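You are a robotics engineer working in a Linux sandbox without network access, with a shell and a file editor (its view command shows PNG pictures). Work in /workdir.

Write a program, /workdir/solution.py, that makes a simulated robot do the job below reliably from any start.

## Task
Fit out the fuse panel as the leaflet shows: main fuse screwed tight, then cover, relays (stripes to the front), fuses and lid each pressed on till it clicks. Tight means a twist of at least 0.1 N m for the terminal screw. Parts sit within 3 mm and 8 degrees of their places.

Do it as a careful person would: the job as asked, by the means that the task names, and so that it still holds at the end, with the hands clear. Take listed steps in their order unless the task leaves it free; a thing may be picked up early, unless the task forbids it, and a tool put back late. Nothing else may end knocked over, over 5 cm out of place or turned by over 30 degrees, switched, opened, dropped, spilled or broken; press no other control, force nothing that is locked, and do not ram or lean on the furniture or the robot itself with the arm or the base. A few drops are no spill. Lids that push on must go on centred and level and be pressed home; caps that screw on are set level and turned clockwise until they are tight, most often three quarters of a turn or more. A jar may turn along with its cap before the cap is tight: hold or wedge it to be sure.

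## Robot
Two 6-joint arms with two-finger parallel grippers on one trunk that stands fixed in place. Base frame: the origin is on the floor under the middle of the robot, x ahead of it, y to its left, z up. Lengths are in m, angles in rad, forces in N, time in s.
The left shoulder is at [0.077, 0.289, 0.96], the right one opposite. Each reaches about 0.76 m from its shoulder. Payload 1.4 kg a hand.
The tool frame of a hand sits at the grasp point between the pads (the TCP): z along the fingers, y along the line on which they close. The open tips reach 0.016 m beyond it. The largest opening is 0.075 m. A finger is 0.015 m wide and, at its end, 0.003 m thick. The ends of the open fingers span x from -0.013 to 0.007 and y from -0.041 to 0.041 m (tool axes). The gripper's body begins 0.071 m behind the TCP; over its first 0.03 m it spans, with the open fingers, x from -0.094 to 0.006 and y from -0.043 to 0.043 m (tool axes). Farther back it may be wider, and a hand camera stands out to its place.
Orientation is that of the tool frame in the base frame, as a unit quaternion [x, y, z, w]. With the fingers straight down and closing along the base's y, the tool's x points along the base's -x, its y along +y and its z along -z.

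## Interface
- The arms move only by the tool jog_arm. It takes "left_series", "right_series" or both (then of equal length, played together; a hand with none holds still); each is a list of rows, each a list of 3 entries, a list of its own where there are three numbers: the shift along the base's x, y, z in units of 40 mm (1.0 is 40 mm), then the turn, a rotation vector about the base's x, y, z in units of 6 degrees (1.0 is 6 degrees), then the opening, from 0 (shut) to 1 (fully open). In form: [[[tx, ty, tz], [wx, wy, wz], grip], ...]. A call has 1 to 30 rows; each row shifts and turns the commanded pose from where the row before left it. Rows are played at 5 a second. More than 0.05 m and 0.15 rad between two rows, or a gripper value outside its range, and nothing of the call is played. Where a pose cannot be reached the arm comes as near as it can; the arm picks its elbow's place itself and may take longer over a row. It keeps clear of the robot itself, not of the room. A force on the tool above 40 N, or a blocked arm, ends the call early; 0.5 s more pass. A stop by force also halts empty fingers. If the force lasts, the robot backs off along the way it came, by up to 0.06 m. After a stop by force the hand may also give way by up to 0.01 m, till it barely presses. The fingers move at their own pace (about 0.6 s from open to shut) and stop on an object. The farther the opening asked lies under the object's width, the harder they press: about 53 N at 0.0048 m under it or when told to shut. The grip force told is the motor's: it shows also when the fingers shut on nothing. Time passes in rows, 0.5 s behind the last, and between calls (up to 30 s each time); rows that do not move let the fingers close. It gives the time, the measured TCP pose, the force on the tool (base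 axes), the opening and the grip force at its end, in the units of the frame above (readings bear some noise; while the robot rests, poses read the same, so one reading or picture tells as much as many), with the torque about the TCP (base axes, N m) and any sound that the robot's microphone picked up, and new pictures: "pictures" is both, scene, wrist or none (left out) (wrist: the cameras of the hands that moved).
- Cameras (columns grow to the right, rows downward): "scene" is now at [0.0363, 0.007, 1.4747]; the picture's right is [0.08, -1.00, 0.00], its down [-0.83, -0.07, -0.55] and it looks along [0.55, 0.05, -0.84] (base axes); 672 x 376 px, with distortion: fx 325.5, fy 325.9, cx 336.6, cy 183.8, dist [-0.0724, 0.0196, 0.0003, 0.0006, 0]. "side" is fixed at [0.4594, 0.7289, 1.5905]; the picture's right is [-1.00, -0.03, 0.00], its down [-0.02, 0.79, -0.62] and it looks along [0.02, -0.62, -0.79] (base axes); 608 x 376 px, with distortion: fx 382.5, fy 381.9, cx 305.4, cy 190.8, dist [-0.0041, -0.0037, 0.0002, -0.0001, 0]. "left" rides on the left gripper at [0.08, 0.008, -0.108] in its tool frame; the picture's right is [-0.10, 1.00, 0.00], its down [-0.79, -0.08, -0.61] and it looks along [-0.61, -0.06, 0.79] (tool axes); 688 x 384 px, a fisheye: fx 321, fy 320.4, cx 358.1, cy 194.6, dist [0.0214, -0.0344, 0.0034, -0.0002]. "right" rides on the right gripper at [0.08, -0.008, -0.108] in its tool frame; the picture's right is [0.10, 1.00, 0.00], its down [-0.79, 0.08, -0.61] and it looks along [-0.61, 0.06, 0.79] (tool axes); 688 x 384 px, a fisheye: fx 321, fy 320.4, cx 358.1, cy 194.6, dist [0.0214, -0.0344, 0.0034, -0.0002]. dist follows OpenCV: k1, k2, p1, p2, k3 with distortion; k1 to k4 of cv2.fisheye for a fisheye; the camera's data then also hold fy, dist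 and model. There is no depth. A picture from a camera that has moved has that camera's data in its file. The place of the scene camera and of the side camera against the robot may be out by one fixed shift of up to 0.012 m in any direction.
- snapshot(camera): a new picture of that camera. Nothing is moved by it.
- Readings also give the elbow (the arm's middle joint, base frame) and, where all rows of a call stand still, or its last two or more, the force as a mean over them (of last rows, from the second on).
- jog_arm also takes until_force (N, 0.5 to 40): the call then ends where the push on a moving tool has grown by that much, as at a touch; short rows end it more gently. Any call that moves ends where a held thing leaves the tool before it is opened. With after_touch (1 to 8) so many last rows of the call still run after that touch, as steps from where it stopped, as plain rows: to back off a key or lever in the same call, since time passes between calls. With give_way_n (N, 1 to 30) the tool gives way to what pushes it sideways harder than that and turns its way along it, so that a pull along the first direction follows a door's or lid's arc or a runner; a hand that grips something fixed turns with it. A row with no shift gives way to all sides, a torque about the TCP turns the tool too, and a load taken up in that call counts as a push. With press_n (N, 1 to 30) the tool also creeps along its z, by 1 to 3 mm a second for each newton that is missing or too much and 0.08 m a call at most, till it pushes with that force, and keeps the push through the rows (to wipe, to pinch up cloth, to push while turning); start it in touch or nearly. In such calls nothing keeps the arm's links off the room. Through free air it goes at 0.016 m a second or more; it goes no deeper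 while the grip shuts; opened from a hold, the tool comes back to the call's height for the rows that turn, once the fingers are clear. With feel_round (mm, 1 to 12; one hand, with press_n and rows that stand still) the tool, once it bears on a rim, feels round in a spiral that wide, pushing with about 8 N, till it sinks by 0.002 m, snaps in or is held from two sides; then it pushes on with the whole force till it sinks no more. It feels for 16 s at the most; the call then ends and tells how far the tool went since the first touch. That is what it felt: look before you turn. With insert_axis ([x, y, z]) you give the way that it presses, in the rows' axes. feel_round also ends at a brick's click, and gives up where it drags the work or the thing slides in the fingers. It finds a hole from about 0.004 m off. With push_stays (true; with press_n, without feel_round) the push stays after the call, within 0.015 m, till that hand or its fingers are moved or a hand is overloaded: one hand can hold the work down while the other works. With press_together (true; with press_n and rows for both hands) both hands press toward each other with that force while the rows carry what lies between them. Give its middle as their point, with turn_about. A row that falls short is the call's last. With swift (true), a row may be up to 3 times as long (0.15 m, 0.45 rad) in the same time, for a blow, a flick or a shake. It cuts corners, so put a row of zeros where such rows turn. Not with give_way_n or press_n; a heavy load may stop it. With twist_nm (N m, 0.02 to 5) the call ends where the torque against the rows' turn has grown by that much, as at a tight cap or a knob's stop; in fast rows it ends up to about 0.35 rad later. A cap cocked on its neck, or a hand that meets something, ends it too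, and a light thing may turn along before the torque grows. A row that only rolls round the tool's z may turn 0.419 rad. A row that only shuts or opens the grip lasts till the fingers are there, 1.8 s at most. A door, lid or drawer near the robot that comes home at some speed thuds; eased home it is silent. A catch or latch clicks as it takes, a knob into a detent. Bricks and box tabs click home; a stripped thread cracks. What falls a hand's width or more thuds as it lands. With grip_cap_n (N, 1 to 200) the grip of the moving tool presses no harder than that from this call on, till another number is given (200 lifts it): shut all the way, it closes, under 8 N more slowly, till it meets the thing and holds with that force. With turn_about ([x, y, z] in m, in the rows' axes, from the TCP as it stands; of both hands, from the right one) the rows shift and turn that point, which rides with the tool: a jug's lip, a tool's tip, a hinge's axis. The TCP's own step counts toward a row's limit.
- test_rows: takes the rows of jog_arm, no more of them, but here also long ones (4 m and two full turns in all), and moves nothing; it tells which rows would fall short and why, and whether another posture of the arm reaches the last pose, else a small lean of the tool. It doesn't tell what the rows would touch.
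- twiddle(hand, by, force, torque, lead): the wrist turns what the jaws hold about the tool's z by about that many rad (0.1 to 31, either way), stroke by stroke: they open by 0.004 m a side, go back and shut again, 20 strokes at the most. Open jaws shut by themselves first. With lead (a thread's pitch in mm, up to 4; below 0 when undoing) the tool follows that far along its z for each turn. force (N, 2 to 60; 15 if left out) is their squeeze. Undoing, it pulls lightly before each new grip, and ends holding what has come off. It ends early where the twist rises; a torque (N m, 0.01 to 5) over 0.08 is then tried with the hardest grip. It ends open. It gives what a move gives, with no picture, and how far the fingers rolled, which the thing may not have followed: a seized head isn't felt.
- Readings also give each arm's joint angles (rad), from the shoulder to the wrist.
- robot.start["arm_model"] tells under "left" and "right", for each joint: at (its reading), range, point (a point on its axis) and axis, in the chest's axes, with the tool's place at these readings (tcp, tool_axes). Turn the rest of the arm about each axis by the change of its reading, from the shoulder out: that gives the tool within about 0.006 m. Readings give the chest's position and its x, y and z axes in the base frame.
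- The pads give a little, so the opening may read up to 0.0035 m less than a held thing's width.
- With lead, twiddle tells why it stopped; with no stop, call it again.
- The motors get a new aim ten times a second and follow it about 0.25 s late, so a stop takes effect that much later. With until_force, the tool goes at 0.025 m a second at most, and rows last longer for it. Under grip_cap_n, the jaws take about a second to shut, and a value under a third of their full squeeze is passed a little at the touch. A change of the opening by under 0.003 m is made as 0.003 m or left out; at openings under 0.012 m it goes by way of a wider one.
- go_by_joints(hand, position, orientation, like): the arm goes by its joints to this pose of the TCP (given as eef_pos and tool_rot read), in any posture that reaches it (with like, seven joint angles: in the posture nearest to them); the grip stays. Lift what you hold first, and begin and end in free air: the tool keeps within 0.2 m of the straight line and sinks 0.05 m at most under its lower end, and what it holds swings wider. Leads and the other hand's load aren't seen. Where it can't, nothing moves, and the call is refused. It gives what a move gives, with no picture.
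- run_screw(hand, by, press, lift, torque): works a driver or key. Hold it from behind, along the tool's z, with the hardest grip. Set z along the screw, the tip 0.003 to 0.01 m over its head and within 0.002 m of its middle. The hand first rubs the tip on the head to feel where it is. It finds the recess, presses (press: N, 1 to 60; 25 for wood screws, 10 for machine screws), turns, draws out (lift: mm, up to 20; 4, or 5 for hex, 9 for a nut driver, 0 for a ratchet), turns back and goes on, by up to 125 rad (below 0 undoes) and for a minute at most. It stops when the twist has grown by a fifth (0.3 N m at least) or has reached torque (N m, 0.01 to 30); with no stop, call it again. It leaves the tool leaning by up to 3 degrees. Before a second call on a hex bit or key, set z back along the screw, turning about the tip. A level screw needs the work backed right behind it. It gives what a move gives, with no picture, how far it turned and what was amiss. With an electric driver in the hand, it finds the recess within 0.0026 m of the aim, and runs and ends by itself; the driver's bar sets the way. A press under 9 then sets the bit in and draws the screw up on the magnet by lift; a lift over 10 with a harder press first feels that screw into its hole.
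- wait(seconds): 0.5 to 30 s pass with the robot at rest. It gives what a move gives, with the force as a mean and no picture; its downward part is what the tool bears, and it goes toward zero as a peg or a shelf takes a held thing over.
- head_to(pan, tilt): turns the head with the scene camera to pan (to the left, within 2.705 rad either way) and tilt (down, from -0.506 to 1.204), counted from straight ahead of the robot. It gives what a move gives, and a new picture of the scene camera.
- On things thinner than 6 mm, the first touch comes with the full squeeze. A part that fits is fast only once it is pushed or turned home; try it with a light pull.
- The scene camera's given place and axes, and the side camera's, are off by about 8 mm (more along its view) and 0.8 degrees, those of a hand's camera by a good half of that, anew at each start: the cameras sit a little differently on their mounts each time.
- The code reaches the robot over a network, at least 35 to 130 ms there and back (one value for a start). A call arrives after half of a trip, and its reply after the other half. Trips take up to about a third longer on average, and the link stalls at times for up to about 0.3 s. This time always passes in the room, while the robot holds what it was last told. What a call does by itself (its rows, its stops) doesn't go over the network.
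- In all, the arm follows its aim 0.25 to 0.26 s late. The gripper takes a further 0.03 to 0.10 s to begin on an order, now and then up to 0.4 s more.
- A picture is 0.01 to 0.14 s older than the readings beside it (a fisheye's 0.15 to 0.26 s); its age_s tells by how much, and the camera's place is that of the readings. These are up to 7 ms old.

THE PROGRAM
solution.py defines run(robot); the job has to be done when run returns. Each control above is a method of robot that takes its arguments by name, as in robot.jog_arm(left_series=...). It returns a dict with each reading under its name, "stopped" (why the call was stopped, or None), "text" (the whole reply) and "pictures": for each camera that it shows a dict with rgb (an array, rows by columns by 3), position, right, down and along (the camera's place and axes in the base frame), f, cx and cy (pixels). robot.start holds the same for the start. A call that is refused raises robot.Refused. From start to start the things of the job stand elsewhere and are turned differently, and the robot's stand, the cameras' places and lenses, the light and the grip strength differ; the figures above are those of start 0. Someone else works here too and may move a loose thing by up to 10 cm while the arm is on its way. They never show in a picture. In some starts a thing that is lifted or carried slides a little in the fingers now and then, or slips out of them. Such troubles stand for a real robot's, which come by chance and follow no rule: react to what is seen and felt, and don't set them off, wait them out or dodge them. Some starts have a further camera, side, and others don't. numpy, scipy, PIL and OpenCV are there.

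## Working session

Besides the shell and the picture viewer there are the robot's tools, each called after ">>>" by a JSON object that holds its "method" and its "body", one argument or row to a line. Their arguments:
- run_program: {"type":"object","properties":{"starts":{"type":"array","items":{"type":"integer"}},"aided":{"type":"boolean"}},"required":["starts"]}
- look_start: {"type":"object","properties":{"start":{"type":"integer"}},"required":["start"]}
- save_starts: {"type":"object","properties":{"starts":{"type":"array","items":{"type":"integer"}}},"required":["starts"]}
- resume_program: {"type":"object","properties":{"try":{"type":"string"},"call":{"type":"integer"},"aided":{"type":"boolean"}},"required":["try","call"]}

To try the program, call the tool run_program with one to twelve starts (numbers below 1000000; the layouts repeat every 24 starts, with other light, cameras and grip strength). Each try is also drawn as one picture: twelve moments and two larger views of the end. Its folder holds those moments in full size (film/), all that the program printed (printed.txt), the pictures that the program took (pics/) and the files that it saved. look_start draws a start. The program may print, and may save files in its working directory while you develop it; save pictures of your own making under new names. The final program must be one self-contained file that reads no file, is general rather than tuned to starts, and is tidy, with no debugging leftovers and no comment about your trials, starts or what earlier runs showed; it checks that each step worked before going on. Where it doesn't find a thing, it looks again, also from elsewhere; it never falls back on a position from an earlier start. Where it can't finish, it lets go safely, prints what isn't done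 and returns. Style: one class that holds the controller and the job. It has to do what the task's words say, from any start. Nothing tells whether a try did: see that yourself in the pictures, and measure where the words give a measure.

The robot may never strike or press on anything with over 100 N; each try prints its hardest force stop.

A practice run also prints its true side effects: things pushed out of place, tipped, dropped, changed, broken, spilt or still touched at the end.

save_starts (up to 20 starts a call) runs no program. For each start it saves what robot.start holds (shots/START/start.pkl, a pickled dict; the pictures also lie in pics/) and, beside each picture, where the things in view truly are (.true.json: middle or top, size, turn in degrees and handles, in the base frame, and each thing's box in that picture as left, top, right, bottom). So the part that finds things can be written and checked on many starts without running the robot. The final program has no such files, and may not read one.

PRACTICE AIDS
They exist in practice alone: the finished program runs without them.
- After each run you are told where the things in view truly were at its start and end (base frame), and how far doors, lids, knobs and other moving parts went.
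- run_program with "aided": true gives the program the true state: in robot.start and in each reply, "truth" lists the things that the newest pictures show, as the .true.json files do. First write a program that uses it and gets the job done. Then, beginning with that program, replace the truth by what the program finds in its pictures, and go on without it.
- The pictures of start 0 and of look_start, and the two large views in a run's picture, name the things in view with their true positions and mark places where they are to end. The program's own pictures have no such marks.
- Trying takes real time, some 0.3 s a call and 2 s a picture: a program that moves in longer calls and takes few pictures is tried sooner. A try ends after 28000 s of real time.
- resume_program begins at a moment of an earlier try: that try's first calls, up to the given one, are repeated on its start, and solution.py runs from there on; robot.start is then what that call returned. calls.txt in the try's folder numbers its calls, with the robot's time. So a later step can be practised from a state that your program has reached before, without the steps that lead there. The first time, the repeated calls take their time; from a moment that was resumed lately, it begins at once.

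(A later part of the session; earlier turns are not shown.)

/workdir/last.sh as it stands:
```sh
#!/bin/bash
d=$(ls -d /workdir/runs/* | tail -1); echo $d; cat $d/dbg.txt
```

```bash
cd /workdir && ./last.sh | grep -v 'travel room\|CHECKP' | cut -c1-150
```

```text
/workdir/runs/032_start16
[24] ===== 5 cover 48.70 cpu 0.38
[25] locate cover 0.80 103 [-10.05   3.43  -1.70] [ 0.09  0.13 -1.58]
[25] pick cover right tilt 20.00 heading -37.59 margin 0.52
[26] locate cover 0.76 87 [ 0.72 -0.91 -0.76] [ 0.03  0.03 -0.48]
[27] locate cover 0.80 90 [ 0.90 -1.24 -0.19] [-0.05 -0.06  0.17]
[28] hold cover [-0.04  0.13  0.47] [0.14 0.06 0.08]
[29] shut t 57.60 tip [ 110.43 -386.63  -12.66] F [0.35 0.42 0.71] M [-0.01  0.05  0.02] open 28.50 53.00
[31] locate panel 0.87 332 [ 0.21 -0.97 -0.11] [-0.01  0.12 -0.06]
[31] fit cover 0.66 59 [0.22 0.17 0.47] [ 0.06 -0.19 -0.21]
[31] off seat [-0.30  2.56 39.75] [ 0.36 -0.36 -0.32] F [ 0.60  0.50 -0.10] 62.90
[32] locate panel 0.89 336 [ 0.13 -0.70  0.03] [ 0.02  0.08 -0.09]
[32] fit cover 0.66 59 [ 0.00 -0.02 -0.00] [ 0.02  0.02 -0.06]
[32] off seat [-0.15 -0.35 20.84] [-0.20  0.23  0.02] F [ 0.80 -0.40 -0.50] 64.20
[33] off seat [ 1.03  0.45 12.42] [-0.08 -0.22  0.04] F [-0.20  0.30 -0.20] 66.00
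[33] off seat [ 1.03  0.45 12.42] [-0.08 -0.22  0.04] F [-0.20  0.30 -0.20] 66.00
[34] off seat [ 1.75 -0.05  0.83] [ 0.07 -0.35 -0.16] F [-0.10 -0.60  0.70] 67.20
[35] off seat [ 0.60 -0.32 -2.11] [ 0.27 -0.11 -0.00] F [-2.80 -1.10 16.40] 68.70
[36] off seat [ 0.46  0.20 -2.68] [ 0.27 -0.22 -0.00] F [-1.50 -0.40 21.00] 70.00
[37]    << jog_arm 71.40  heard: snap
[37] off seat [-2.10 -0.89 -5.15] [0.03 0.22 0.06] F [ 0.60 -0.20 24.30] 71.40
[40] ===== 6 relay 0 74.30 cpu 2.68
[41] locate relay rack 0.83 501 [-5.15  0.61 -3.31] [-0.09  0.12  1.92]
[41] pick relay 01 right tilt 30.00 heading 7.88 margin 0.55
[42] locate relay rack 0.76 371 [ 0.45 -0.55 -1.61] [-0.00  0.30  0.03]
[43] locate relay rack 0.69 352 [ 0.41  0.37 -1.36] [-0.03  0.04  0.26]
[44] hold relay 01 [-0.84  0.21  1.41] [-0.02 -0.06 -0.01]
[45] shut t 82.90 tip [ -90.19 -267.83   10.49] F [-0.16  0.22  1.82] M [ 0.01  0.07 -0.06] open 27.00 53.30
[47] locate panel 0.79 186 [0.10 1.47 0.50] [-0.07 -0.08 -0.07]
[47] fit relay 01 0.66 56 [-0.28 -0.12  1.65] [-0.64  0.07 -0.06]
[47] off seat [-0.78 -1.63 33.49] [-0.70  0.29 -0.35] F [ 0.60 -0.70  0.40] 88.90
[48] locate panel 0.77 163 [-0.14  2.13  0.68] [-0.05 -0.03  0.01]
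[48] fit relay 01 0.69 59 [ 0.01  0.03 -0.06] [-0.07  0.01 -0.00]
[48] off seat [-0.58 -0.46 14.10] [-0.38  0.01 -0.41] F [-0.40 -0.20  0.50] 90.20
[49] off seat [-0.01 -1.86  7.65] [-0.23  0.24 -0.08] F [ 0.20 -0.40  4.90] 92.00
[49] off seat [-0.01 -1.86  7.65] [-0.23  0.24 -0.08] F [ 0.20 -0.40  4.90] 92.00
[50] off seat [-0.96 -0.47  5.44] [ 0.21  0.32 -0.05] F [-0.20 -1.30  7.80] 93.20
[51] off seat [-1.65 -1.74  0.79] [ 0.11  0.97 -0.28] F [-2.10 -4.40 19.70] 94.60
[52]    << jog_arm 96.00  heard: snap
[52] off seat [-2.09 -2.07 -2.69] [ 0.04  0.93 -0.46] F [-0.40 -2.80 19.20] 96.00
[55] ===== 7 relay 1 98.90 cpu 5.63
[55] pick relay 00 right tilt 20.00 heading 8.19 margin 0.78
[56] locate relay rack 0.75 237 [-0.31 -1.12  0.16] [ 0.05  0.11 -0.48]
[57] locate relay rack 0.72 272 [ 0.21  0.54 -0.21] [ 0.06  0.08 -0.03]
[58] hold relay 00 [ 0.55 -1.22 -0.25] [0.16 0.23 0.15]
[59] shut t 106.60 tip [-100.09 -210.15   11.05] F [0.78 0.57 2.84] M [-0.06  0.06 -0.01] open 27.00 52.70
[61] locate panel 0.81 400 [ 0.47 -0.61  0.25] [0.17 0.26 0.00]
[61] fit relay 00 0.73 61 [-0.56  0.05  0.44] [ 0.02  1.52 -0.00]
[61] off seat [-2.71 -0.25 33.93] [ 0.25  1.79 -0.04] F [0.10 0.10 0.00] 111.20
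[62] locate panel 0.78 379 [-0.35  0.70  0.16] [0.16 0.28 0.19]
[62] fit relay 00 0.74 62 [-0.10  0.12 -0.03] [ 0.04  0.27 -0.03]
[62] off seat [ 0.08 -1.35 15.14] [ 0.04  0.27 -0.20] F [ 0.10 -0.20  0.70] 112.60
[63] off seat [-1.46 -0.09  6.52] [-0.13  0.16  0.11] F [-1.40 -1.30  6.40] 114.50
[63] off seat [-1.46 -0.09  6.52] [-0.13  0.16  0.11] F [-1.40 -1.30  6.40] 114.50
[64] off seat [-1.07 -1.02  4.78] [-0.11  0.05 -0.01] F [-1.70 -0.30 10.70] 115.60
[65] off seat [-1.99 -1.81 -0.13] [-0.46  0.50  0.03] F [-2.10 -1.80 20.20] 117.00
[66]    << jog_arm 118.40  heard: snap
[66] off seat [-2.81 -1.24 -3.03] [-0.62  0.39  0.23] F [-0.50  0.30 21.70] 118.40
[69] ===== 8 relay 2 121.10 cpu 7.60
[69] pick relay 10 right tilt 15.00 heading 7.67 margin 0.66
[70] locate relay rack 0.67 294 [-0.10  0.03 -0.58] [ 0.03 -0.01 -0.09]
[71] locate relay rack 0.61 262 [ 0.67 -0.08 -0.66] [ 0.12 -0.01 -0.03]
[72] hold relay 10 [-0.27  0.30  0.25] [-0.12 -0.10 -0.20]
[73] shut t 128.10 tip [-150.56 -216.54   10.34] F [0.23 0.08 0.20] M [ 0.01 -0.02  0.01] open 27.00 53.10
[75] locate panel 0.78 461 [-0.03 -0.25 -0.79] [ 0.08  0.08 -0.17]
[75] fit relay 10 0.80 69 [-0.39  0.16  0.28] [ 0.03  1.04 -0.03]
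[75] off seat [-0.47  2.71 33.23] [0.09 0.78 0.12] F [-2.50 -1.20  0.10] 133.20
[76] locate panel 0.67 391 [ 1.28 -1.36 -0.11] [-0.22 -0.02 -0.09]
[76] fit relay 10 0.79 68 [-0.04 -0.11  0.19] [-0.03 -0.23  0.02]
[76] off seat [-0.74  1.07 14.35] [ 0.15 -0.06 -0.08] F [ 2.30  1.20 -0.10] 134.60
[77] off seat [-0.78  0.37  5.87] [ 0.39  0.06 -0.16] F [-0.50  0.00  4.90] 136.40
[77] off seat [-0.78  0.37  5.87] [ 0.39  0.06 -0.16] F [-0.50  0.00  4.90] 136.40
[78] off seat [-0.86  0.17  4.67] [ 0.39  0.06 -0.16] F [-1.20  1.10  6.50] 137.60
[79]    << jog_arm 139.00  heard: snap
[79] off seat [-1.90  0.09 -2.19] [ 0.39  0.28 -0.15] F [-1.30 -0.30 12.80] 139.00
[82] ===== 9 relay 3 141.90 cpu 9.93
[82] pick relay 11 right tilt 15.00 heading 97.56 margin 0.40
[83] locate relay rack 0.79 251 [-0.03  0.30 -0.22] [-0.07 -0.07  0.22]
[84] locate relay rack 0.72 222 [ 0.29  1.00 -0.47] [-0.08 -0.12  0.08]
[85] hold relay 11 [ 0.38 -0.46  1.33] [ 0.15 -0.21 -0.14]
[86] shut t 150.50 tip [-143.47 -274.07    9.43] F [ 0.04 -0.04  0.01] M [-0.03 -0.01 -0.01] open 27.00 53.50
[88] locate panel 0.73 456 [-1.04 -0.08 -0.62] [-0.05  0.15  0.05]
[88] fit relay 11 0.77 66 [-1.14 -0.11  0.02] [0.02 3.44 0.01]
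[88] off seat [-0.72  0.76 32.90] [-0.07  3.64  0.42] F [0.80 1.30 0.40] 157.10
[89] locate panel 0.74 456 [-0.52  1.29  0.59] [0.11 0.13 0.13]
[89] fit relay 11 0.76 65 [-0.20  0.01  0.00] [-0.04  0.66  0.03]
[89] off seat [-1.30 -0.43 13.04] [-0.27  0.88 -0.04] F [1.70 0.10 0.00] 158.60
[90] off seat [-0.93 -1.38  6.82] [ 0.20  0.31 -0.06] F [-0.60 -0.30  5.00] 160.40
[90] off seat [-0.93 -1.38  6.82] [ 0.20  0.31 -0.06] F [-0.60 -0.30  5.00] 160.40
[91] off seat [-0.95 -1.70  4.46] [0.17 0.20 0.05] F [-2.30 -1.30  9.60] 161.60
[92] off seat [-2.22 -1.67  1.74] [-0.06  0.42  0.12] F [-3.40 -2.40 20.20] 163.00
[93] off seat [-2.99 -1.86 -0.04] [0.18 0.20 0.05] F [-1.10 -1.50 24.50] 164.40
[94] off seat [-4.70 -3.36 -1.99] [-0.26  0.75 -0.04] F [-0.90 -1.00 28.10] 165.70
[98] locate panel 0.74 524 [ 0.07 -0.47  0.41] [0.03 0.14 0.02]
[100] tips t 172.60 tip [-18.85 -68.10  31.31] F [-1.80 -0.90 12.80] M [ 0.04 -0.02  0.00] open 0.00 40.90
[101] tips t 173.70 tip [-17.00 -68.00  29.25] F [-1.00 -0.50 22.20] M [ 0.03 -0.02 -0.03] open 0.00 40.70
[102] tips t 174.90 tip [-19.09 -69.70  25.60] F [-2.00 -1.00 27.20] M [ 0.06 -0.04 -0.01] open 0.00 40.80
[103] tips t 176.10 tip [-20.32 -70.63  21.93] F [-2.60 -0.40 27.00] M [ 0.09 -0.11 -0.06] open 0.00 40.30
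[104]    << jog_arm 177.20  heard: snap
[104] tips t 177.20 tip [-21.65 -71.38  19.38] F [-1.40 -1.50 27.60] M [ 0.08 -0.07 -0.02] open 0.00 40.30
[105] ===== 10 fuse 0 179.00 cpu 12.98
[107] locate panel 0.78 709 [ 22.17 -22.56   0.43] [-2.79 -0.64  1.19]
[108] locate panel 0.70 482 [-0.44  0.30  0.12] [ 0.04 -0.07  0.13]
[109] locate panel 0.73 418 [-1.00 -2.12  0.02] [-0.45  0.16 -0.27]
[110] locate panel 0.64 464 [-1.02 -1.25  0.80] [-0.06  0.26 -0.09]
[111] locate fuse rack 0.76 660 [-3.25  1.74 -1.19] [ 0.12  0.24 -1.58]
[111] pick fuse 01 left tilt 15.00 heading -1.55 margin 0.93
[112] locate fuse rack 0.70 475 [-0.26  1.33 -0.22] [0.13 0.07 0.18]
[113] locate fuse rack 0.69 487 [ 0.30  0.47 -0.09] [ 0.18  0.03 -0.07]
[114] hold fuse 01 [-0.52  0.26  0.51] [0.17 0.06 0.23]
[115] shut t 208.60 tip [-23.73 323.16   6.84] F [-1.41  0.10  0.73] M [-0.02  0.03 -0.02] open 8.00 53.00
[117] locate panel 0.72 425 [-0.14  1.35 -0.91] [-0.06  0.01 -0.01]
[117] fit fuse 01 0.57 27 [ 0.16 -0.18  0.13] [-0.07 -0.44  0.00]
[117] off seat [ 0.30 -1.26 33.16] [ 0.10 -0.68  0.23] F [-0.80  0.20  1.30] 213.40
[118] locate panel 0.70 378 [0.50 0.57 0.64] [-0.11 -0.07 -0.01]
[118] fit fuse 01 0.55 26 [ 0.07 -0.13  0.00] [-0.08 -0.18 -0.02]
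[118] off seat [-0.22  0.33 16.08] [ 0.18 -0.45  0.35] F [ 0.40 -1.20  0.20] 214.80
[119] off seat [ 0.38 -0.21  7.69] [ 0.09  0.13 -0.00] F [-1.50 -1.00  5.10] 216.60
[119] off seat [ 0.38 -0.21  7.69] [ 0.09  0.13 -0.00] F [-1.50 -1.00  5.10] 216.60
[120] off seat [0.14 0.02 4.10] [ 0.10  0.02 -0.12] F [-2.00  0.80  7.70] 217.80
[121]    << jog_arm 219.20  heard: snap
[121] off seat [-0.79  0.58 -2.85] [-0.03  0.13 -0.02] F [ 0.50 -1.10 15.60] 219.20
[124] ===== 11 fuse 1 221.90 cpu 21.53
[124] pick fuse 03 left tilt 15.00 heading -1.43 margin 0.94
[125] locate fuse rack 0.59 333 [ 0.45 -2.80 -0.38] [ 0.04  0.09 -0.01]
[126] locate fuse rack 0.70 432 [-0.28 -0.49 -0.07] [ 0.03  0.08 -0.22]
[127] hold fuse 03 [-0.20  0.91 -0.16] [-0.02  0.12 -0.15]
[128] shut t 227.50 tip [-26.22 249.10   7.71] F [-0.12 -0.07  0.85] M [0.00 0.05 0.02] open 8.00 53.20
[130] locate panel 0.70 530 [0.47 0.43 0.13] [ 0.06 -0.05  0.01]
[130] fit fuse 03 0.60 27 [-0.35 -0.09  0.82] [-0.03  1.28  0.00]
[130] off seat [-0.00 -1.83 35.37] [-0.17  1.28 -0.52] F [ 0.60  0.40 -0.30] 232.00
[131] locate panel 0.63 442 [ 0.35 -0.05  0.78] [-0.08 -0.08 -0.01]
[131] fit fuse 03 0.78 36 [-0.31  0.25 -0.06] [-0.08  0.92 -0.07]
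[131] off seat [-0.66  0.23 14.86] [-0.31  1.07  0.09] F [ 0.50  0.60 -0.50] 233.50
[132] off seat [-0.54  0.80 11.03] [0.42 0.26 0.06] F [-0.90  1.00 15.40] 235.30
[134] off seat [-0.01  1.85 11.23] [ 0.53 -0.10  0.07] F [-2.60  1.00 11.70] 241.30
[135] locate panel 0.65 445 [-0.31 -0.96  0.05] [-0.09  0.01 -0.13]
[135] fit fuse 03 0.78 36 [-0.08 -0.02  0.03] [-0.10  0.23 -0.05]
[135] off seat [ 1.51  1.31 14.10] [ 0.25 -0.15  0.00] F [-1.70  0.90  1.70] 242.30
[136] off seat [ 0.18  0.05 10.83] [ 0.36 -0.17  0.13] F [-2.10  1.20 16.80] 244.10
[138] off seat [ 0.90  0.93 10.83] [ 0.36 -0.27  0.13] F [-2.50  0.60 18.80] 250.10
[139] locate panel 0.63 432 [-0.59 -1.05 -0.43] [-0.06  0.01 -0.07]
[139] fit fuse 03 0.78 36 [-0.14 -0.03 -0.09] [-0.08  0.39 -0.03]
[139] off seat [ 1.18  0.53 13.03] [ 0.14 -0.02  0.05] F [-0.60  0.20  6.50] 251.00
[140] off seat [ 0.44  0.50 10.92] [ 0.05 -0.14 -0.08] F [-1.70  0.50 18.50] 252.90
[142] off seat [ 0.96  1.38 10.91] [ 0.03 -0.25  0.03] F [-1.00  0.70 19.10] 258.90
[143] locate panel 0.62 425 [-1.01 -1.22 -0.76] [-0.05  0.08 -0.09]
[143] fit fuse 03 0.76 35 [0.02 0.01 0.02] [-0.10 -0.01 -0.05]
[143] off seat [ 1.09  0.51 13.01] [-0.05 -0.45 -0.11] F [-0.60  1.00  8.90] 259.90
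[144] off seat [ 0.68 -0.07 10.61] [ 0.19  0.13 -0.19] F [-1.60  1.30 22.00] 261.70
[146] off seat [ 0.96  0.61 10.71] [ 0.20  0.14 -0.30] F [-2.20  1.10 22.40] 267.70
[146] Traceback (most recent call last):
  File "solution.py", line 16, in run
    f()
    ~^^
  File "/workdir/dev/job.py", line 474, in <lambda>
    yield f"fuse {k}", lambda: self.click_in(self.next_of("fuse", colour), [flat(x * MM, y * MM, 0, yaw) for yaw in (0, np.pi)])
                               ~~~~~~~~~~~~~^^^^^^^^^^^^^^^^^^^^^^^^^^^^^^^^^^^^^^^^^^^^^^^^^^^^^^^^^^^^^^^^^^^^^^^^^^^^^^^^^^^^
  File "/workdir/dev/job.py", line 311, in click_in
    place = self.enter(hand, "panel", seat)
  File "/workdir/dev/job.py", line 258, in enter
    raise Trouble(f"the {name} does not go into its place")
ctl.Trouble: the fuse 03 does not go into its place
```

```bash
cd /workdir; ls; ls dev tmp; wc -l dev/*.py; cat dev/main_dev.py
```

```text
dev
last.sh
pics
runs
shots
solution.py
start0
tmp
dev:
__pycache__
arm.py
core.py
ctl.py
est.py
hook.py
io_.py
job.py
kin.py
main_dev.py
measure.py
models.py
viz.py

tmp:
S.npy
a.png
all.py
b.png
ba.py
ba2.py
ba3.py
ba4.py
ba5.py
c.png
crop.py
drv.pkl
drv_at.pkl
dry.py
eyes.pkl
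fit_cover.pkl
fit_fuse.pkl
fit_lid.pkl
fit_mf.pkl
fit_relay.pkl
layouts.pkl
m1.png
m2.png
m3.png
m_all.py
m_fing.py
m_fing2.py
m_mf.py
m_panel.py
m_panel2.py
m_panel3.py
m_scene0.png
m_scene1.png
m_side0.png
m_side1.png
mk_layouts.py
mm.png
mm.py
mont.py
o0.png
o1.png
obs.pkl
obs2.pkl
obs3.pkl
off.py
out.txt
ov.py
panelfit.pkl
panelposes.pkl
rep.py
t1.py
t10.py
t11.py
t12.py
t13.py
t14.py
t15.py
t16.py
t17.py
t18.py
t2.py
t20.py
t21.py
t22.py
t23.py
t24.py
t25.py
t26.py
t27.py
t28.py
t29.py
t3.py
t30.py
t31.py
t32.py
t33.py
t34.py
t35.py
t36.py
t4.py
t5.py
t6.py
t7.py
t8.py
t9.py
tags.py
z.png
z.py
   52 dev/arm.py
  519 dev/core.py
  289 dev/ctl.py
   42 dev/est.py
   58 dev/hook.py
    5 dev/io_.py
  475 dev/job.py
   70 dev/kin.py
   18 dev/main_dev.py
   57 dev/measure.py
   89 dev/models.py
   33 dev/viz.py
 1707 total
import sys; sys.path.insert(0,'/workdir/dev')
from job import *
from hook import *
RESUME=('026_start16','s2'); SKIP=(2,3,4)
STOP=None
class X(Debug,Job): pass
def run(robot):
    s=X(robot); s.begin(robot); first=0
    if RESUME: s.resume(*RESUME); first=s.step
    try:
        for k,(label,f) in enumerate(s.steps()):
            if k<first or k in SKIP: continue
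            s.step=k; s.note('=====',k,label,s.now['t'],'cpu',time.process_time())
            if k: s.checkpoint(f's{k}')
            if k==STOP: break
            f()
        for h in SIDE: s.park(h)
    except Exception: s.note(traceback.format_exc())
```

```bash
cd /workdir; cat dev/job.py
```

```text
from ctl import *

CORNER = np.array([6, 0, 17.3]) * MM


def sizes(sides, **millimetres):
    return SimpleNamespace(sides=sides, **{key: value * MM for key, value in millimetres.items()})


# For each kind of part: from how many sides it can be taken, its width there, its top and foot, how deep the fingers
# take it, and the heights over its seat at which it first hovers, at which it sticks if amiss, and to which it is tried.
KINDS = {
    "main": sizes(2, width=18.6, top=10.5, foot=-3.8, depth=9, hover=25, entry=2.7, trial=-2.5),
    "screw": sizes(24, width=11.0, top=4.5, foot=-11.5, depth=5, hover=25, entry=6, trial=-1),
    "driver": sizes(4, width=33.8, top=95, foot=0, depth=35, hover=50, entry=32, trial=25),
    "cover": sizes(2, width=28.8, top=29.3, foot=0, depth=15, hover=38, entry=17, trial=11.5),
    "relay": sizes(4, width=27.5, top=26, foot=-11, depth=14, hover=32, entry=11, trial=3.5),
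    "fuse": sizes(2, width=8.7, top=21.8, foot=-12.5, depth=13, hover=32, entry=12.5, trial=5),
    "lid": sizes(2, width=69.4, top=63.9, foot=0, depth=13, hover=48, entry=8.4, trial=2),
}

# The places on the panel, as the leaflet shows them.
POSTS = [flat(x * MM, -113 * MM, 15.3 * MM) for x in (25.4, -25.4)]
RELAY_PLACES = [("blue", 24, -24), ("white", 24, -70), ("white", -24, -24), ("brown", -24, -70)]
FUSE_PLACES = [("green", 24, 112), ("yellow", 24, 81), ("red", 24, 50), ("orange", 24, 19),
               ("blue", -24, 112), ("orange", -24, 81), ("yellow", -24, 50), ("green", -24, 19)]
THREAD, HEAD, STROKE, TIGHT = 5.7 * MM, 4.5 * MM, 98 * DEG, 0.22


def kind(name):
    return KINDS[name.split()[0]]


def pinch(floor, ahead, heading, tilt):
    """The tool pose at which the fingers' lowest corner is at the height floor and so far ahead of the z axis."""
    tool = leaning((0, 0, 0), 0, tilt)
    return flat(yaw=heading) @ frame(np.array([ahead, 0, floor]) - carry(tool, CORNER)) @ tool


def grasp_of(name, heading, tilt):
    size = kind(name)
    if name == "driver":
        return leaning((0, 0, 73 * MM), heading, tilt)
    ahead = -2 * MM if size is KINDS["screw"] else size.depth / 2 * np.tan(tilt) - 6 * MM / np.cos(tilt)
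    return pinch(size.top - size.depth, ahead, heading, tilt)


def heading_of(tool):
    return np.arctan2(-tool[0, 1], tool[1, 1])


def eased(start, end, count):
    share = np.arange(1, count + 1) / count
    return start + (end - start) * (share / 2 + (1 - np.cos(np.pi * share)) / 4)


class Job(Base):
    # ------------------------------------------------------------ finding the parts
    def fit_part(self, view, name, doubt, reaches=(5, 4, 3, 2, 2), start=None):
        prior = self.pose(name)
        blockers = [planes for other, thing in self.things.items() if other not in (name, "leaflet")
                    for planes in solids_of(thing.model, self.pose(other), 0.3 * MM)]
        fit = fit_edges(view, self.things[name].model, prior, doubt, blockers, start, reaches)
        change = gap(np.eye(4), inverse(prior) @ fit.pose)
        self.note("fit", name, fit.match, fit.count, change[:3] / MM, change[3:] / DEG)
        self.shown(view, self.things[name].model, fit.pose, blockers)
        return fit

    def loose_on(self, root):
        return [name for name in ("driver", "main fuse") if self.things[name].on == root and not self.things[name].found]

    def use(self, hand):
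        """Takes the other hand out of the way, and gets to know this one."""
        self.park("left" if hand == "right" else "right")
        if hand not in self.learnt:
            self.learn_arm(hand)

    def overlook(self, root):
        """Finds a thing that stands on the table, and what it carries, with the nearer hand's camera."""
        place = self.pose(root)[:3, 3] * (1, 1, 0) + (0, 0, TABLE + 0.125)
        hand = min(SIDE, key=lambda hand: np.linalg.norm(place - arm_base(hand)))
        self.use(hand)
        away = (place - arm_base(hand)) * (1, 1, 0)
        for swing, rise in ((0, 0), (20, 0.03), (-20, -0.005)):
            poses = (leaning(place + (0, 0, rise) - back * away, np.arctan2(away[1], away[0]) + swing * DEG, tilt * DEG)
                     for back in np.arange(0.03, 0.4, 0.04) for tilt in (10, 15, 20, 25, 30))
            self.travel(hand, next(pose for pose in poses if self.reachable(hand, pose) > 0.15), look=True)
            view = self.wrist_view(hand)
            if self.locate(view, root, self.loose_on(root), span=0.05):
                for name in self.loose_on(root):
                    self.fit_loose(view, name)
                self.things[root].found = True
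                return
        raise Trouble(f"the {root} is not where it was seen")

    def fit_loose(self, view, name):
        """Finds how the driver stands in its hole, or the main fuse lies on its rests."""
        pose = self.pose(name)
        if name == "driver":
            over = lever(carry(pose, (0, 0, 0.02)), pose[:3, 3])
            doubt = over @ spread(np.array([1.5, 1.5, 1]), np.array([1.5, 1.5, 30])) @ over.T
            starts = [pose @ flat(yaw=yaw * DEG) for yaw in (0, 30, -30)]
        else:
            doubt = spread(np.array([3, 2, 0.7]), np.array([0.5, 2, 4]), pose[:3, :3])
            starts = [pose]
        fit = max((self.fit_part(view, name, doubt, start=start) for start in starts), key=lambda fit: fit.match)
        if fit.match > 0.35:
            self.attach(name, self.things[name].on, fit.pose)

    def sight(self, hand, name, learn=True):
        """Makes sure of where a thing is, from close by."""
        root, view = self.root(name), self.wrist_view(hand)
        loose = self.loose_on(root)
        if not any(self.locate(view, root, loose, span, learn) for span in (None, 0.02)):
            self.things[root].found = False
            raise Trouble(f"the {root} does not show where it should")
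        if name in loose and name != "driver":
            self.fit_loose(view, name)

    def check_hold(self, hand):
        """Finds from the hand's picture how the held thing now sits in the fingers."""
        thing, tool = self.held(hand), self.tool(hand)
        if self.opening(hand) < kind(thing.name).width - 5 * MM:
            raise Trouble(f"the {thing.name} has left the fingers")
        if len(thing.model.marks):
            skew = 1.5 if thing.name == "lid" else 0.4
            over = lever(carry(tool, (0, 0, 0.008 * (thing.name != "driver"))), self.pose(thing.name)[:3, 3])
            doubt = over @ spread(np.array([0.3, 0.5, 1]), np.array([skew, 2.5, skew]), turn((0, 0, heading_of(tool)))) @ over.T
            view = self.wrist_view(hand)
            fit = self.fit_part(view, thing.name, doubt)
            if fit.match < 0.55 or np.linalg.norm(gap(self.pose(thing.name), fit.pose)[:3]) > 2.5 * MM:
                fit = max(fit, self.fit_part(view, thing.name, 6 * doubt, (12, 9, 6, 4, 3, 2, 2)), key=lambda fit: fit.match)
            if fit.match > 0.4:
                self.attach(thing.name, hand, fit.pose)

    # ------------------------------------------------------------ choosing a grasp
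    def grasps(self, name, pose, tilts=range(0, 56, 5)):
        """The grasps of a thing at pose that an arm can reach, each with the joints' margin."""
        size = kind(name)
        for hand in SIDE:
            for heading in np.arange(size.sides) * 2 * np.pi / size.sides:
                for tilt in np.array(tilts) * DEG:
                    grasp = grasp_of(name, heading, tilt)
                    if joint_margin(hand, pose @ grasp) > -0.3:
                        margin = min(self.reachable(hand, raised(pose @ grasp, lift)) for lift in (0, 0.04))
                        if margin > 0.04:
                            yield SimpleNamespace(hand=hand, grasp=grasp, tilt=tilt, margin=margin,
                                                  opening=min(size.width + 11 * MM, FULL_OPENING))

    def plan(self, name, pose, seats, grasps=None):
        """The best grasp with which a hand can take the thing from pose to one of the seats, or None."""
        options, boxes = [], self.obstacles([name])
        for option in self.grasps(name, pose) if grasps is None else grasps:
            for seat in seats:
                if joint_margin(option.hand, seat @ option.grasp) > -0.3:
                    margin = min(option.margin, *[self.reachable(option.hand, raised(seat @ option.grasp, lift)) for lift in (0, 0.04)])
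                    cost = 4 * max(0.45 - margin, 0) + abs(option.tilt - 15 * DEG) + 0.3 * (option.hand not in self.learnt)
                    if margin > 0.04:
                        options.append(SimpleNamespace(**vars(option), seat=seat, cost=cost))
        for option in sorted(options, key=lambda option: option.cost):
            if self.clearance(option.hand, [pose @ option.grasp, option.seat @ option.grasp], option.opening, boxes) > 0.3 * MM:
                return option

    def free_spots(self, name):
        """Places on the table with room all round, the handiest first."""
        spots = np.array([(x, y, TABLE + 0.025) for x in np.arange(0.32, 0.6, 0.02) for y in np.arange(-0.5, 0.51, 0.02)])
        boxes = [(flat(z=0.025) @ pose, corners * (1, 1, 0) + [[0, 0, -1], [0, 0, 1]]) for pose, corners in self.obstacles([name])]
        radius = np.linalg.norm(box_points(self.things[name].model)[:, :2], axis=1).max()
        room = distances(spots + (0, 0, 0.2), boxes) - radius
        cost = np.linalg.norm(spots - self.pose(name)[:3, 3], axis=1) + 2 * np.abs(spots[:, 0] - 0.4) - 3 * np.minimum(room, 0.06)
        return [flat(*spots[k, :2], TABLE - kind(name).foot) for k in np.argsort(cost) if room[k] > 0.02]

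    def plan_stopover(self, name, seats):
        """A plan that sets the thing down on the table, turned so that it can go on from there to a seat."""
        pose = self.pose(name)
        grasps, best = list(self.grasps(name, pose)), None
        for spot in self.free_spots(name)[:40:4]:
            for yaw in np.arange(-180, 180, 30) * DEG:
                first = self.plan(name, pose, [spot @ flat(yaw=yaw)], grasps)
                second = first and self.plan(name, first.seat, seats)
                if second and (best is None or first.cost + second.cost < best[0]):
                    best = first.cost + second.cost, first
            if best:
                return best[1]

    # ------------------------------------------------------------ taking, setting down and pressing
    def pick(self, name, plan):
        hand, size = plan.hand, kind(name)
        self.note("pick", name, hand, "tilt", plan.tilt / DEG, "heading", heading_of(self.pose(name) @ plan.grasp) / DEG, "margin", plan.margin)
        self.use(hand)
        self.grip[hand] = plan.opening / FULL_OPENING
        self.travel(hand, raised(self.pose(name) @ plan.grasp, size.depth + 0.022), look=True)
        self.sight(hand, name)
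        self.move(hand, raised(self.pose(name) @ plan.grasp, min(size.depth + 3 * MM, 0.018)), look=True)
        self.sight(hand, name)
        self.trim(hand, 0.6)
        self.play(hand, [self.as_read(hand, raised(self.pose(name) @ plan.grasp, height))
                         for height in np.linspace(min(size.depth, 0.015), -0.5 * MM, 4)])
        off = gap(np.eye(4), inverse(self.pose(name) @ plan.grasp) @ self.tool(hand))
        self.note("hold", name, off[:3] / MM, off[3:] / DEG)
        if np.linalg.norm(off[:3]) > 4 * MM:
            raise Trouble(f"the fingers did not get round the {name}")
        self.set_opening(hand, 0)
        self.force(hand, "shut")
        if not -5 * MM < self.opening(hand) - size.width < 2.5 * MM:
            self.set_opening(hand, plan.opening)
            raise Trouble(f"the fingers did not shut on the {name}")
        # The pads centre and square the thing; along them it stays as it was met.
        self.things[name].on = hand
        self.things[name].at = inverse(plan.grasp @ nudged(np.eye(4), off * (1, 0, 1, 0, 1, 0)))
        self.move(hand, raised(self.tool(hand), size.entry + 6 * MM), 8 * MM, trim=1)

    def holding(self, hand, pose, force=0.0):
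        """The aim that puts the held thing at pose and pushes it down with force."""
        at = self.held(hand).at
        return pushing(hand, self.as_read(hand, pose @ inverse(at)), at[:3, 3], (0, 0, -force))

    def height(self, hand, seat):
        """How far the held thing is over its seat."""
        off = gap(np.eye(4), inverse(seat) @ self.pose(self.held(hand).name))
        self.note("off seat", off[:3] / MM, off[3:] / DEG, "F", np.array(self.now[f"{hand}_contact_force"]), self.now["t"])
        return off[2]

    def line_up(self, hand, root, seat, heights):
        """Brings the held thing over a seat on root, nearer and nearer, looking at both each time."""
        name = self.held(hand).name
        for k, height in enumerate(heights):
            goal = raised(self.pose(root) @ seat, height) @ inverse(self.things[name].at)
            if k == 0 and np.linalg.norm(gap(self.tool(hand), goal)[:2]) > 0.01:
                self.travel(hand, goal, look=True)
            else:
                self.move(hand, goal, 0.01, look=True)
            self.sight(hand, root)
            self.check_hold(hand)
            self.height(hand, self.pose(root) @ seat)
        return self.pose(root) @ seat

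    def feel_round(self, hand, pose, radius):
        """Slides the held thing round pose in a widening spiral, so that it drops in, and back to the middle."""
        turns = np.linspace(0.3, 3, 22)
        circle = [flat(radius * t / 3 * np.cos(2 * np.pi * t), radius * t / 3 * np.sin(2 * np.pi * t)) for t in turns]
        self.play(hand, [self.holding(hand, shift @ pose, 1.5) for shift in circle + [np.eye(4)]])

    def enter(self, hand, root, seat):
        """Lowers the held thing into its seat on root until it is guided there."""
        name = self.held(hand).name
        size = kind(name)
        for attempt in range(4):
            place = self.line_up(hand, root, seat, (size.hover, size.entry + 3.5 * MM)[attempt > 0:])
            self.trim(hand, 0.6)
            self.play(hand, [self.holding(hand, raised(place, height)) for height in np.linspace(size.entry + 2 * MM, size.trial, 5)])
            level = 0.6 * size.entry + 0.4 * max(size.trial, 0)
            if self.height(hand, place) > level or name in ("main fuse", "lid"):
                self.feel_round(hand, raised(place, min(size.entry - 4 * MM, 0.5 * (size.entry + size.trial))), (2.5 + attempt) * MM)
                self.play(hand, [self.holding(hand, raised(place, size.trial))])
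            if self.height(hand, place) < level:
                return place
        raise Trouble(f"the {name} does not go into its place")

    def release(self, hand, on, pose):
        name = self.held(hand).name
        self.attach(name, on, pose)
        self.set_opening(hand, min(kind(name).width + (5 if kind(name) is KINDS["screw"] else 9) * MM, FULL_OPENING))
        self.move(hand, raised(self.tool(hand), kind(name).depth + 8 * MM), 0.01, trim=1)

    def set_down(self, hand, pose):
        name = self.held(hand).name
        self.travel(hand, raised(pose, 0.025) @ inverse(self.things[name].at), look=True)
        self.check_hold(hand)
        self.move(hand, raised(pose, -6 * MM) @ inverse(self.things[name].at), 4 * MM, until_force=4)
        self.height(hand, pose)
        self.trim(hand, 1)
        self.release(hand, None, pose)
        self.things[name].found = False

    def fetch(self, name, seats):
        """Takes the thing so that it can go on one of the panel's seats, and tells on which."""
        seats = [self.pose("panel") @ seat for seat in seats]
        for _ in range(4):
            if not self.things[self.root(name)].found:
                self.overlook(self.root(name))
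            plan = self.plan(name, self.pose(name), seats)
            if plan:
                self.pick(name, plan)
                return plan.hand, inverse(self.pose("panel")) @ plan.seat
            plan = self.plan_stopover(name, seats)
            if plan is None:
                break
            self.pick(name, plan)
            self.set_down(plan.hand, plan.seat)
        raise Trouble(f"no grasp takes the {name} to its place")

    def press_with_tips(self, hand, name):
        """Presses on the top of a thing with shut fingers until it clicks."""
        tool, top = self.tool(hand), self.pose(name) @ flat(z=kind(name).top)
        top = flat(*top[:3, 3]) @ pinch(0, 0, heading_of(tool), np.arccos(-tool[2, 2]))
        self.grip[hand] = 0.0
        self.move(hand, raised(top, 0.012), trim=1, still=3, look=True)
        self.locate(self.wrist_view(hand), "panel", [name])
        self.move(hand, raised(top, 2 * MM), 4 * MM)
        aim = self.as_read(hand, top)
        for force in (8, 18, 26, 32, 36):
            if self.clicked or self.play(hand, [pushing(hand, aim, CORNER, (0, 0, -f)) for f in (force - 4, force)], 1):
                break
            self.force(hand, "tips")
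        self.move(hand, raised(top, 0.025), 0.01, trim=0)

    def click_in(self, name, seats):
        hand, seat = self.fetch(name, seats)
        self.clicked = False
        place = self.enter(hand, "panel", seat)
        self.play(hand, [self.holding(hand, raised(place, height)) for height in np.linspace(kind(name).trial, 0, 4)[1:]])
        for force in (14, 20, 25):
            if self.clicked or self.height(hand, place) > 0.6 * kind(name).entry and force > 14:
                break
            self.play(hand, [self.holding(hand, place, f) for f in (force - 7, force - 3, force)], 1)
        self.height(hand, place)
        self.play(hand, [self.holding(hand, place)])
        self.release(hand, "panel", place)
        if not self.clicked:
            self.press_with_tips(hand, name)
        if not self.clicked:
            raise Trouble(f"the {name} did not click")

    # ------------------------------------------------------------ the main fuse and its screws
    def lay_main_fuse(self):
        hand, seat = self.fetch("main fuse", [flat(0, -113 * MM, 14.3 * MM, yaw) for yaw in (0, np.pi)])
        self.release(hand, "panel", self.enter(hand, "panel", seat))

    def start_screw(self, name, post):
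        hand, seat = self.fetch(name, [raised(post, THREAD) @ flat(yaw=yaw * DEG) for yaw in range(0, 360, 15)])
        place = self.enter(hand, "panel", seat)
        boxes, at = self.obstacles(), self.things[name].at
        turned = list(itertools.takewhile(
            lambda pose: self.reachable(hand, pose @ inverse(at)) > 0.05 and self.clearance(hand, [pose @ inverse(at)], 0.016, boxes) > 0,
            (place @ flat(yaw=-yaw * DEG) for yaw in range(8, 57, 8))))
        self.note("start turn", len(turned) * 8)
        self.play(hand, [self.holding(hand, raised(pose, -1.5 * MM)) for pose in turned], 1)
        self.height(hand, place)
        self.release(hand, "panel", place)

    def stroke_room(self, hand, at, post):
        """The lowest and highest yaw of the driver, held as at says, that the arm reaches over a post."""
        axis, boxes = self.pose("panel") @ raised(post, HEAD), self.obstacles(["driver"])
        away = axis[:3, 3] - arm_base(hand)
        middle = np.arctan2(away[1], away[0]) - heading_of(axis @ inverse(at))

        def free(yaw):
            tool = axis @ flat(yaw=yaw) @ inverse(at)
            return self.reachable(hand, raised(tool, 0.005)) > 0.07 and self.clearance(hand, [tool], 0.034, boxes) > 0

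        return [middle + sign * 4 * DEG * len(list(itertools.takewhile(free, middle + sign * np.arange(4, 65, 4) * DEG))) for sign in (-1, 1)]

    def fetch_driver(self):
        if not self.things["stand"].found:
            self.overlook("stand")
        pose, options = self.pose("driver"), []
        for option in self.grasps("driver", pose, range(30, 71, 5)):
            if self.clearance(option.hand, [pose @ option.grasp], option.opening, self.obstacles(["driver"])) > 0:
                sweep = min(np.ptp(self.stroke_room(option.hand, inverse(option.grasp), post)) for post in POSTS)
                options.append((4 * min(sweep, 104 * DEG) + min(sweep, 120 * DEG) / 2 + min(option.margin, 0.4) / 2 - option.tilt, option))
        if not options:
            raise Trouble("no grasp takes the screwdriver")
        plan = max(options, key=lambda option: option[0])[1]
        self.pick("driver", plan)
        return plan.hand

    def twist(self, hand):
        """The torque with which the screw resists the driver."""
        force = self.now.get(f"{hand}_mean force", self.now[f"{hand}_contact_force"])
        return self.now[f"{hand}_ft_torque"][2] + np.cross(self.tool(hand)[:3, 3] - self.pose("driver")[:3, 3], force)[2]

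    def stray(self, hand):
        """By how much the held thing truly lies off the place where the hand's aim should have put it."""
        thing = self.held(hand)
        self.sight(hand, "panel", learn=False)
        self.check_hold(hand)
        truly, self.local[hand] = self.pose(thing.name), np.eye(4)
        return gap(true_tool(hand, self.aim[hand], self.errors[hand]) @ thing.at, truly)

    def tighten(self, hand, name, post):
        """Runs a screw down in quarter turns: the leaning hand swings round it, lifts the tip and swings back."""
        low, high = self.stroke_room(hand, self.things["driver"].at, post)
        last, middle, first = yaws = (low + high) / 2 + np.array([-0.5, 0, 0.5]) * STROKE
        rise = (inverse(post) @ self.things[name].at)[2, 3]
        self.note("strokes", (high - low) / DEG, "from", heading_of(flat(yaw=first) @ inverse(self.things["driver"].at)) / DEG)

        def tip(yaw, height, force=0.0):
            stray = np.array([np.interp(yaw, yaws, column) for column in strays.T])
            spot = self.pose("panel") @ raised(post, rise + HEAD + height * MM) @ flat(yaw=yaw)
            return self.holding(hand, nudged(spot, -stray), force)

        def back(yaw):
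            return [tip(y, 4.5) for y in (yaw, *eased(yaw, first, 7))] + [tip(first, 3), tip(first, 1.5)]

        self.line_up(hand, "panel", raised(post, rise + HEAD) @ flat(yaw=first), (0.018, 0.008))
        self.trim(hand, 0.5)
        strays = np.tile(self.stray(hand), (3, 1))
        for k in (1, 0):
            self.play(hand, [tip(yaw, 5) for yaw in eased(yaws[k + 1], yaws[k], 6)], look=True)
            strays[:k + 1] = self.stray(hand)
        idle = [self.twist(hand)]
        self.play(hand, back(last), look=True, swift=True)
        for stroke in range(45):
            for attempt in range(3):
                error = self.stray(hand) - strays[2]
                self.note("hover", stroke, error[:3] / MM, "tilt", np.arccos(-self.things["driver"].at[2, 2]) / DEG, self.screw_truth())
                strays[2] += 0.6 * error
                if np.linalg.norm(error[:2]) < 2 * MM and abs(error[2]) < 2.5 * MM:
                    break
                self.play(hand, back(first - 15 * DEG)[::3], look=True, swift=True)
            force, rows = (3.5, 12) if rise < 0.7 * MM else (2.5, 9)
            turning = [tip(first - 1 * DEG, -1), tip(first - 2 * DEG, -2.2, 2)]
            turning += [tip(yaw, -2.5, force) for yaw in eased(first - 2 * DEG, last, rows)]
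            stopped = self.play(hand, turning, swift=True, twist_nm=0.15)
            self.check_grip(hand)
            yaw = middle + wrap(yaw_of(inverse(self.pose("panel")) @ self.pose("driver")) - middle) if stopped else last
            self.note("turned", (first - yaw) / DEG, "twist", self.twist(hand), self.height(hand, self.pose("panel") @ raised(post, HEAD + rise)) / MM)
            for _ in range(5 if stopped else 0):
                if self.twist(hand) - np.median(idle) < TIGHT and yaw > last:
                    yaw -= 4 * DEG
                    self.play(hand, [tip(yaw, -2.5, 4.5)], 2)
                    self.note("twist", self.twist(hand), self.height(hand, self.pose("panel") @ raised(post, HEAD)), self.screw_truth())
            twist, rise = self.twist(hand) - np.median(idle), max(rise - 0.23 * MM, 0)
            idle.append(self.twist(hand))
            yaw += (2.5 + 4 * max(twist, 0)) * DEG
            if twist >= TIGHT and rise < 1.5 * MM:
                self.play(hand, [tip(yaw, height) for height in (-2.5, -2.5, 1, 6, 12, 18)])
                self.note("lifted", self.screw_truth())
                self.things[name].at = post
                return
            self.things[name].at = raised(post, rise)
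            self.play(hand, [tip(yaw, -1)] * (2 if twist > 0.1 else 0) + back(yaw), look=True, swift=True)
        raise Trouble(f"the {name} does not get tight")

    def check_grip(self, hand):
        if self.opening(hand) < kind(self.held(hand).name).width - 5 * MM:
            raise Trouble(f"the {self.held(hand).name} has left the fingers")

    def put_driver_back(self, hand, home):
        place = self.enter(hand, "stand", home)
        self.play(hand, [self.holding(hand, raised(place, height)) for height in np.linspace(0.02, -1 * MM, 5)])
        self.height(hand, place)
        self.release(hand, "stand", place)

    # ------------------------------------------------------------ the job
    def get_ready(self):
        self.survey()
        for hand in SIDE:
            self.find_mount(hand)

    def use_driver(self):
        hand = self.fetch_driver()
        home = inverse(self.pose("stand")) @ self.pose("driver")
        for k, post in enumerate(POSTS):
            self.tighten(hand, f"screw {k}", post)
            self.checkpoint(f"tight{k}")
        self.put_driver_back(hand, flat(0, 0, 6 * MM, yaw_of(home)))

    def next_of(self, word, colour):
        return next(name for name, thing in self.things.items()
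                    if name.startswith(word + " ") and name[-1].isdigit() and thing.model.spots[0][0] == colour and thing.on != "panel")

    def steps(self):
        yield "getting ready", self.get_ready
        yield "main fuse", self.lay_main_fuse
        for k, post in enumerate(POSTS):
            yield f"screw {k}", lambda: self.start_screw(f"screw {k}", post)
        yield "tightening", self.use_driver
        yield "cover", lambda: self.click_in("cover", [flat(0, -113 * MM, 0, yaw) for yaw in (0, np.pi)])
        for k, (colour, x, y) in enumerate(RELAY_PLACES):
            yield f"relay {k}", lambda: self.click_in(self.next_of("relay", colour), [flat(x * MM, y * MM)])
        for k, (colour, x, y) in enumerate(FUSE_PLACES):
            yield f"fuse {k}", lambda: self.click_in(self.next_of("fuse", colour), [flat(x * MM, y * MM, 0, yaw) for yaw in (0, np.pi)])
        yield "lid", lambda: self.click_in("lid", [flat(0, 0, -8.4 * MM, yaw) for yaw in (0, np.pi)])
```

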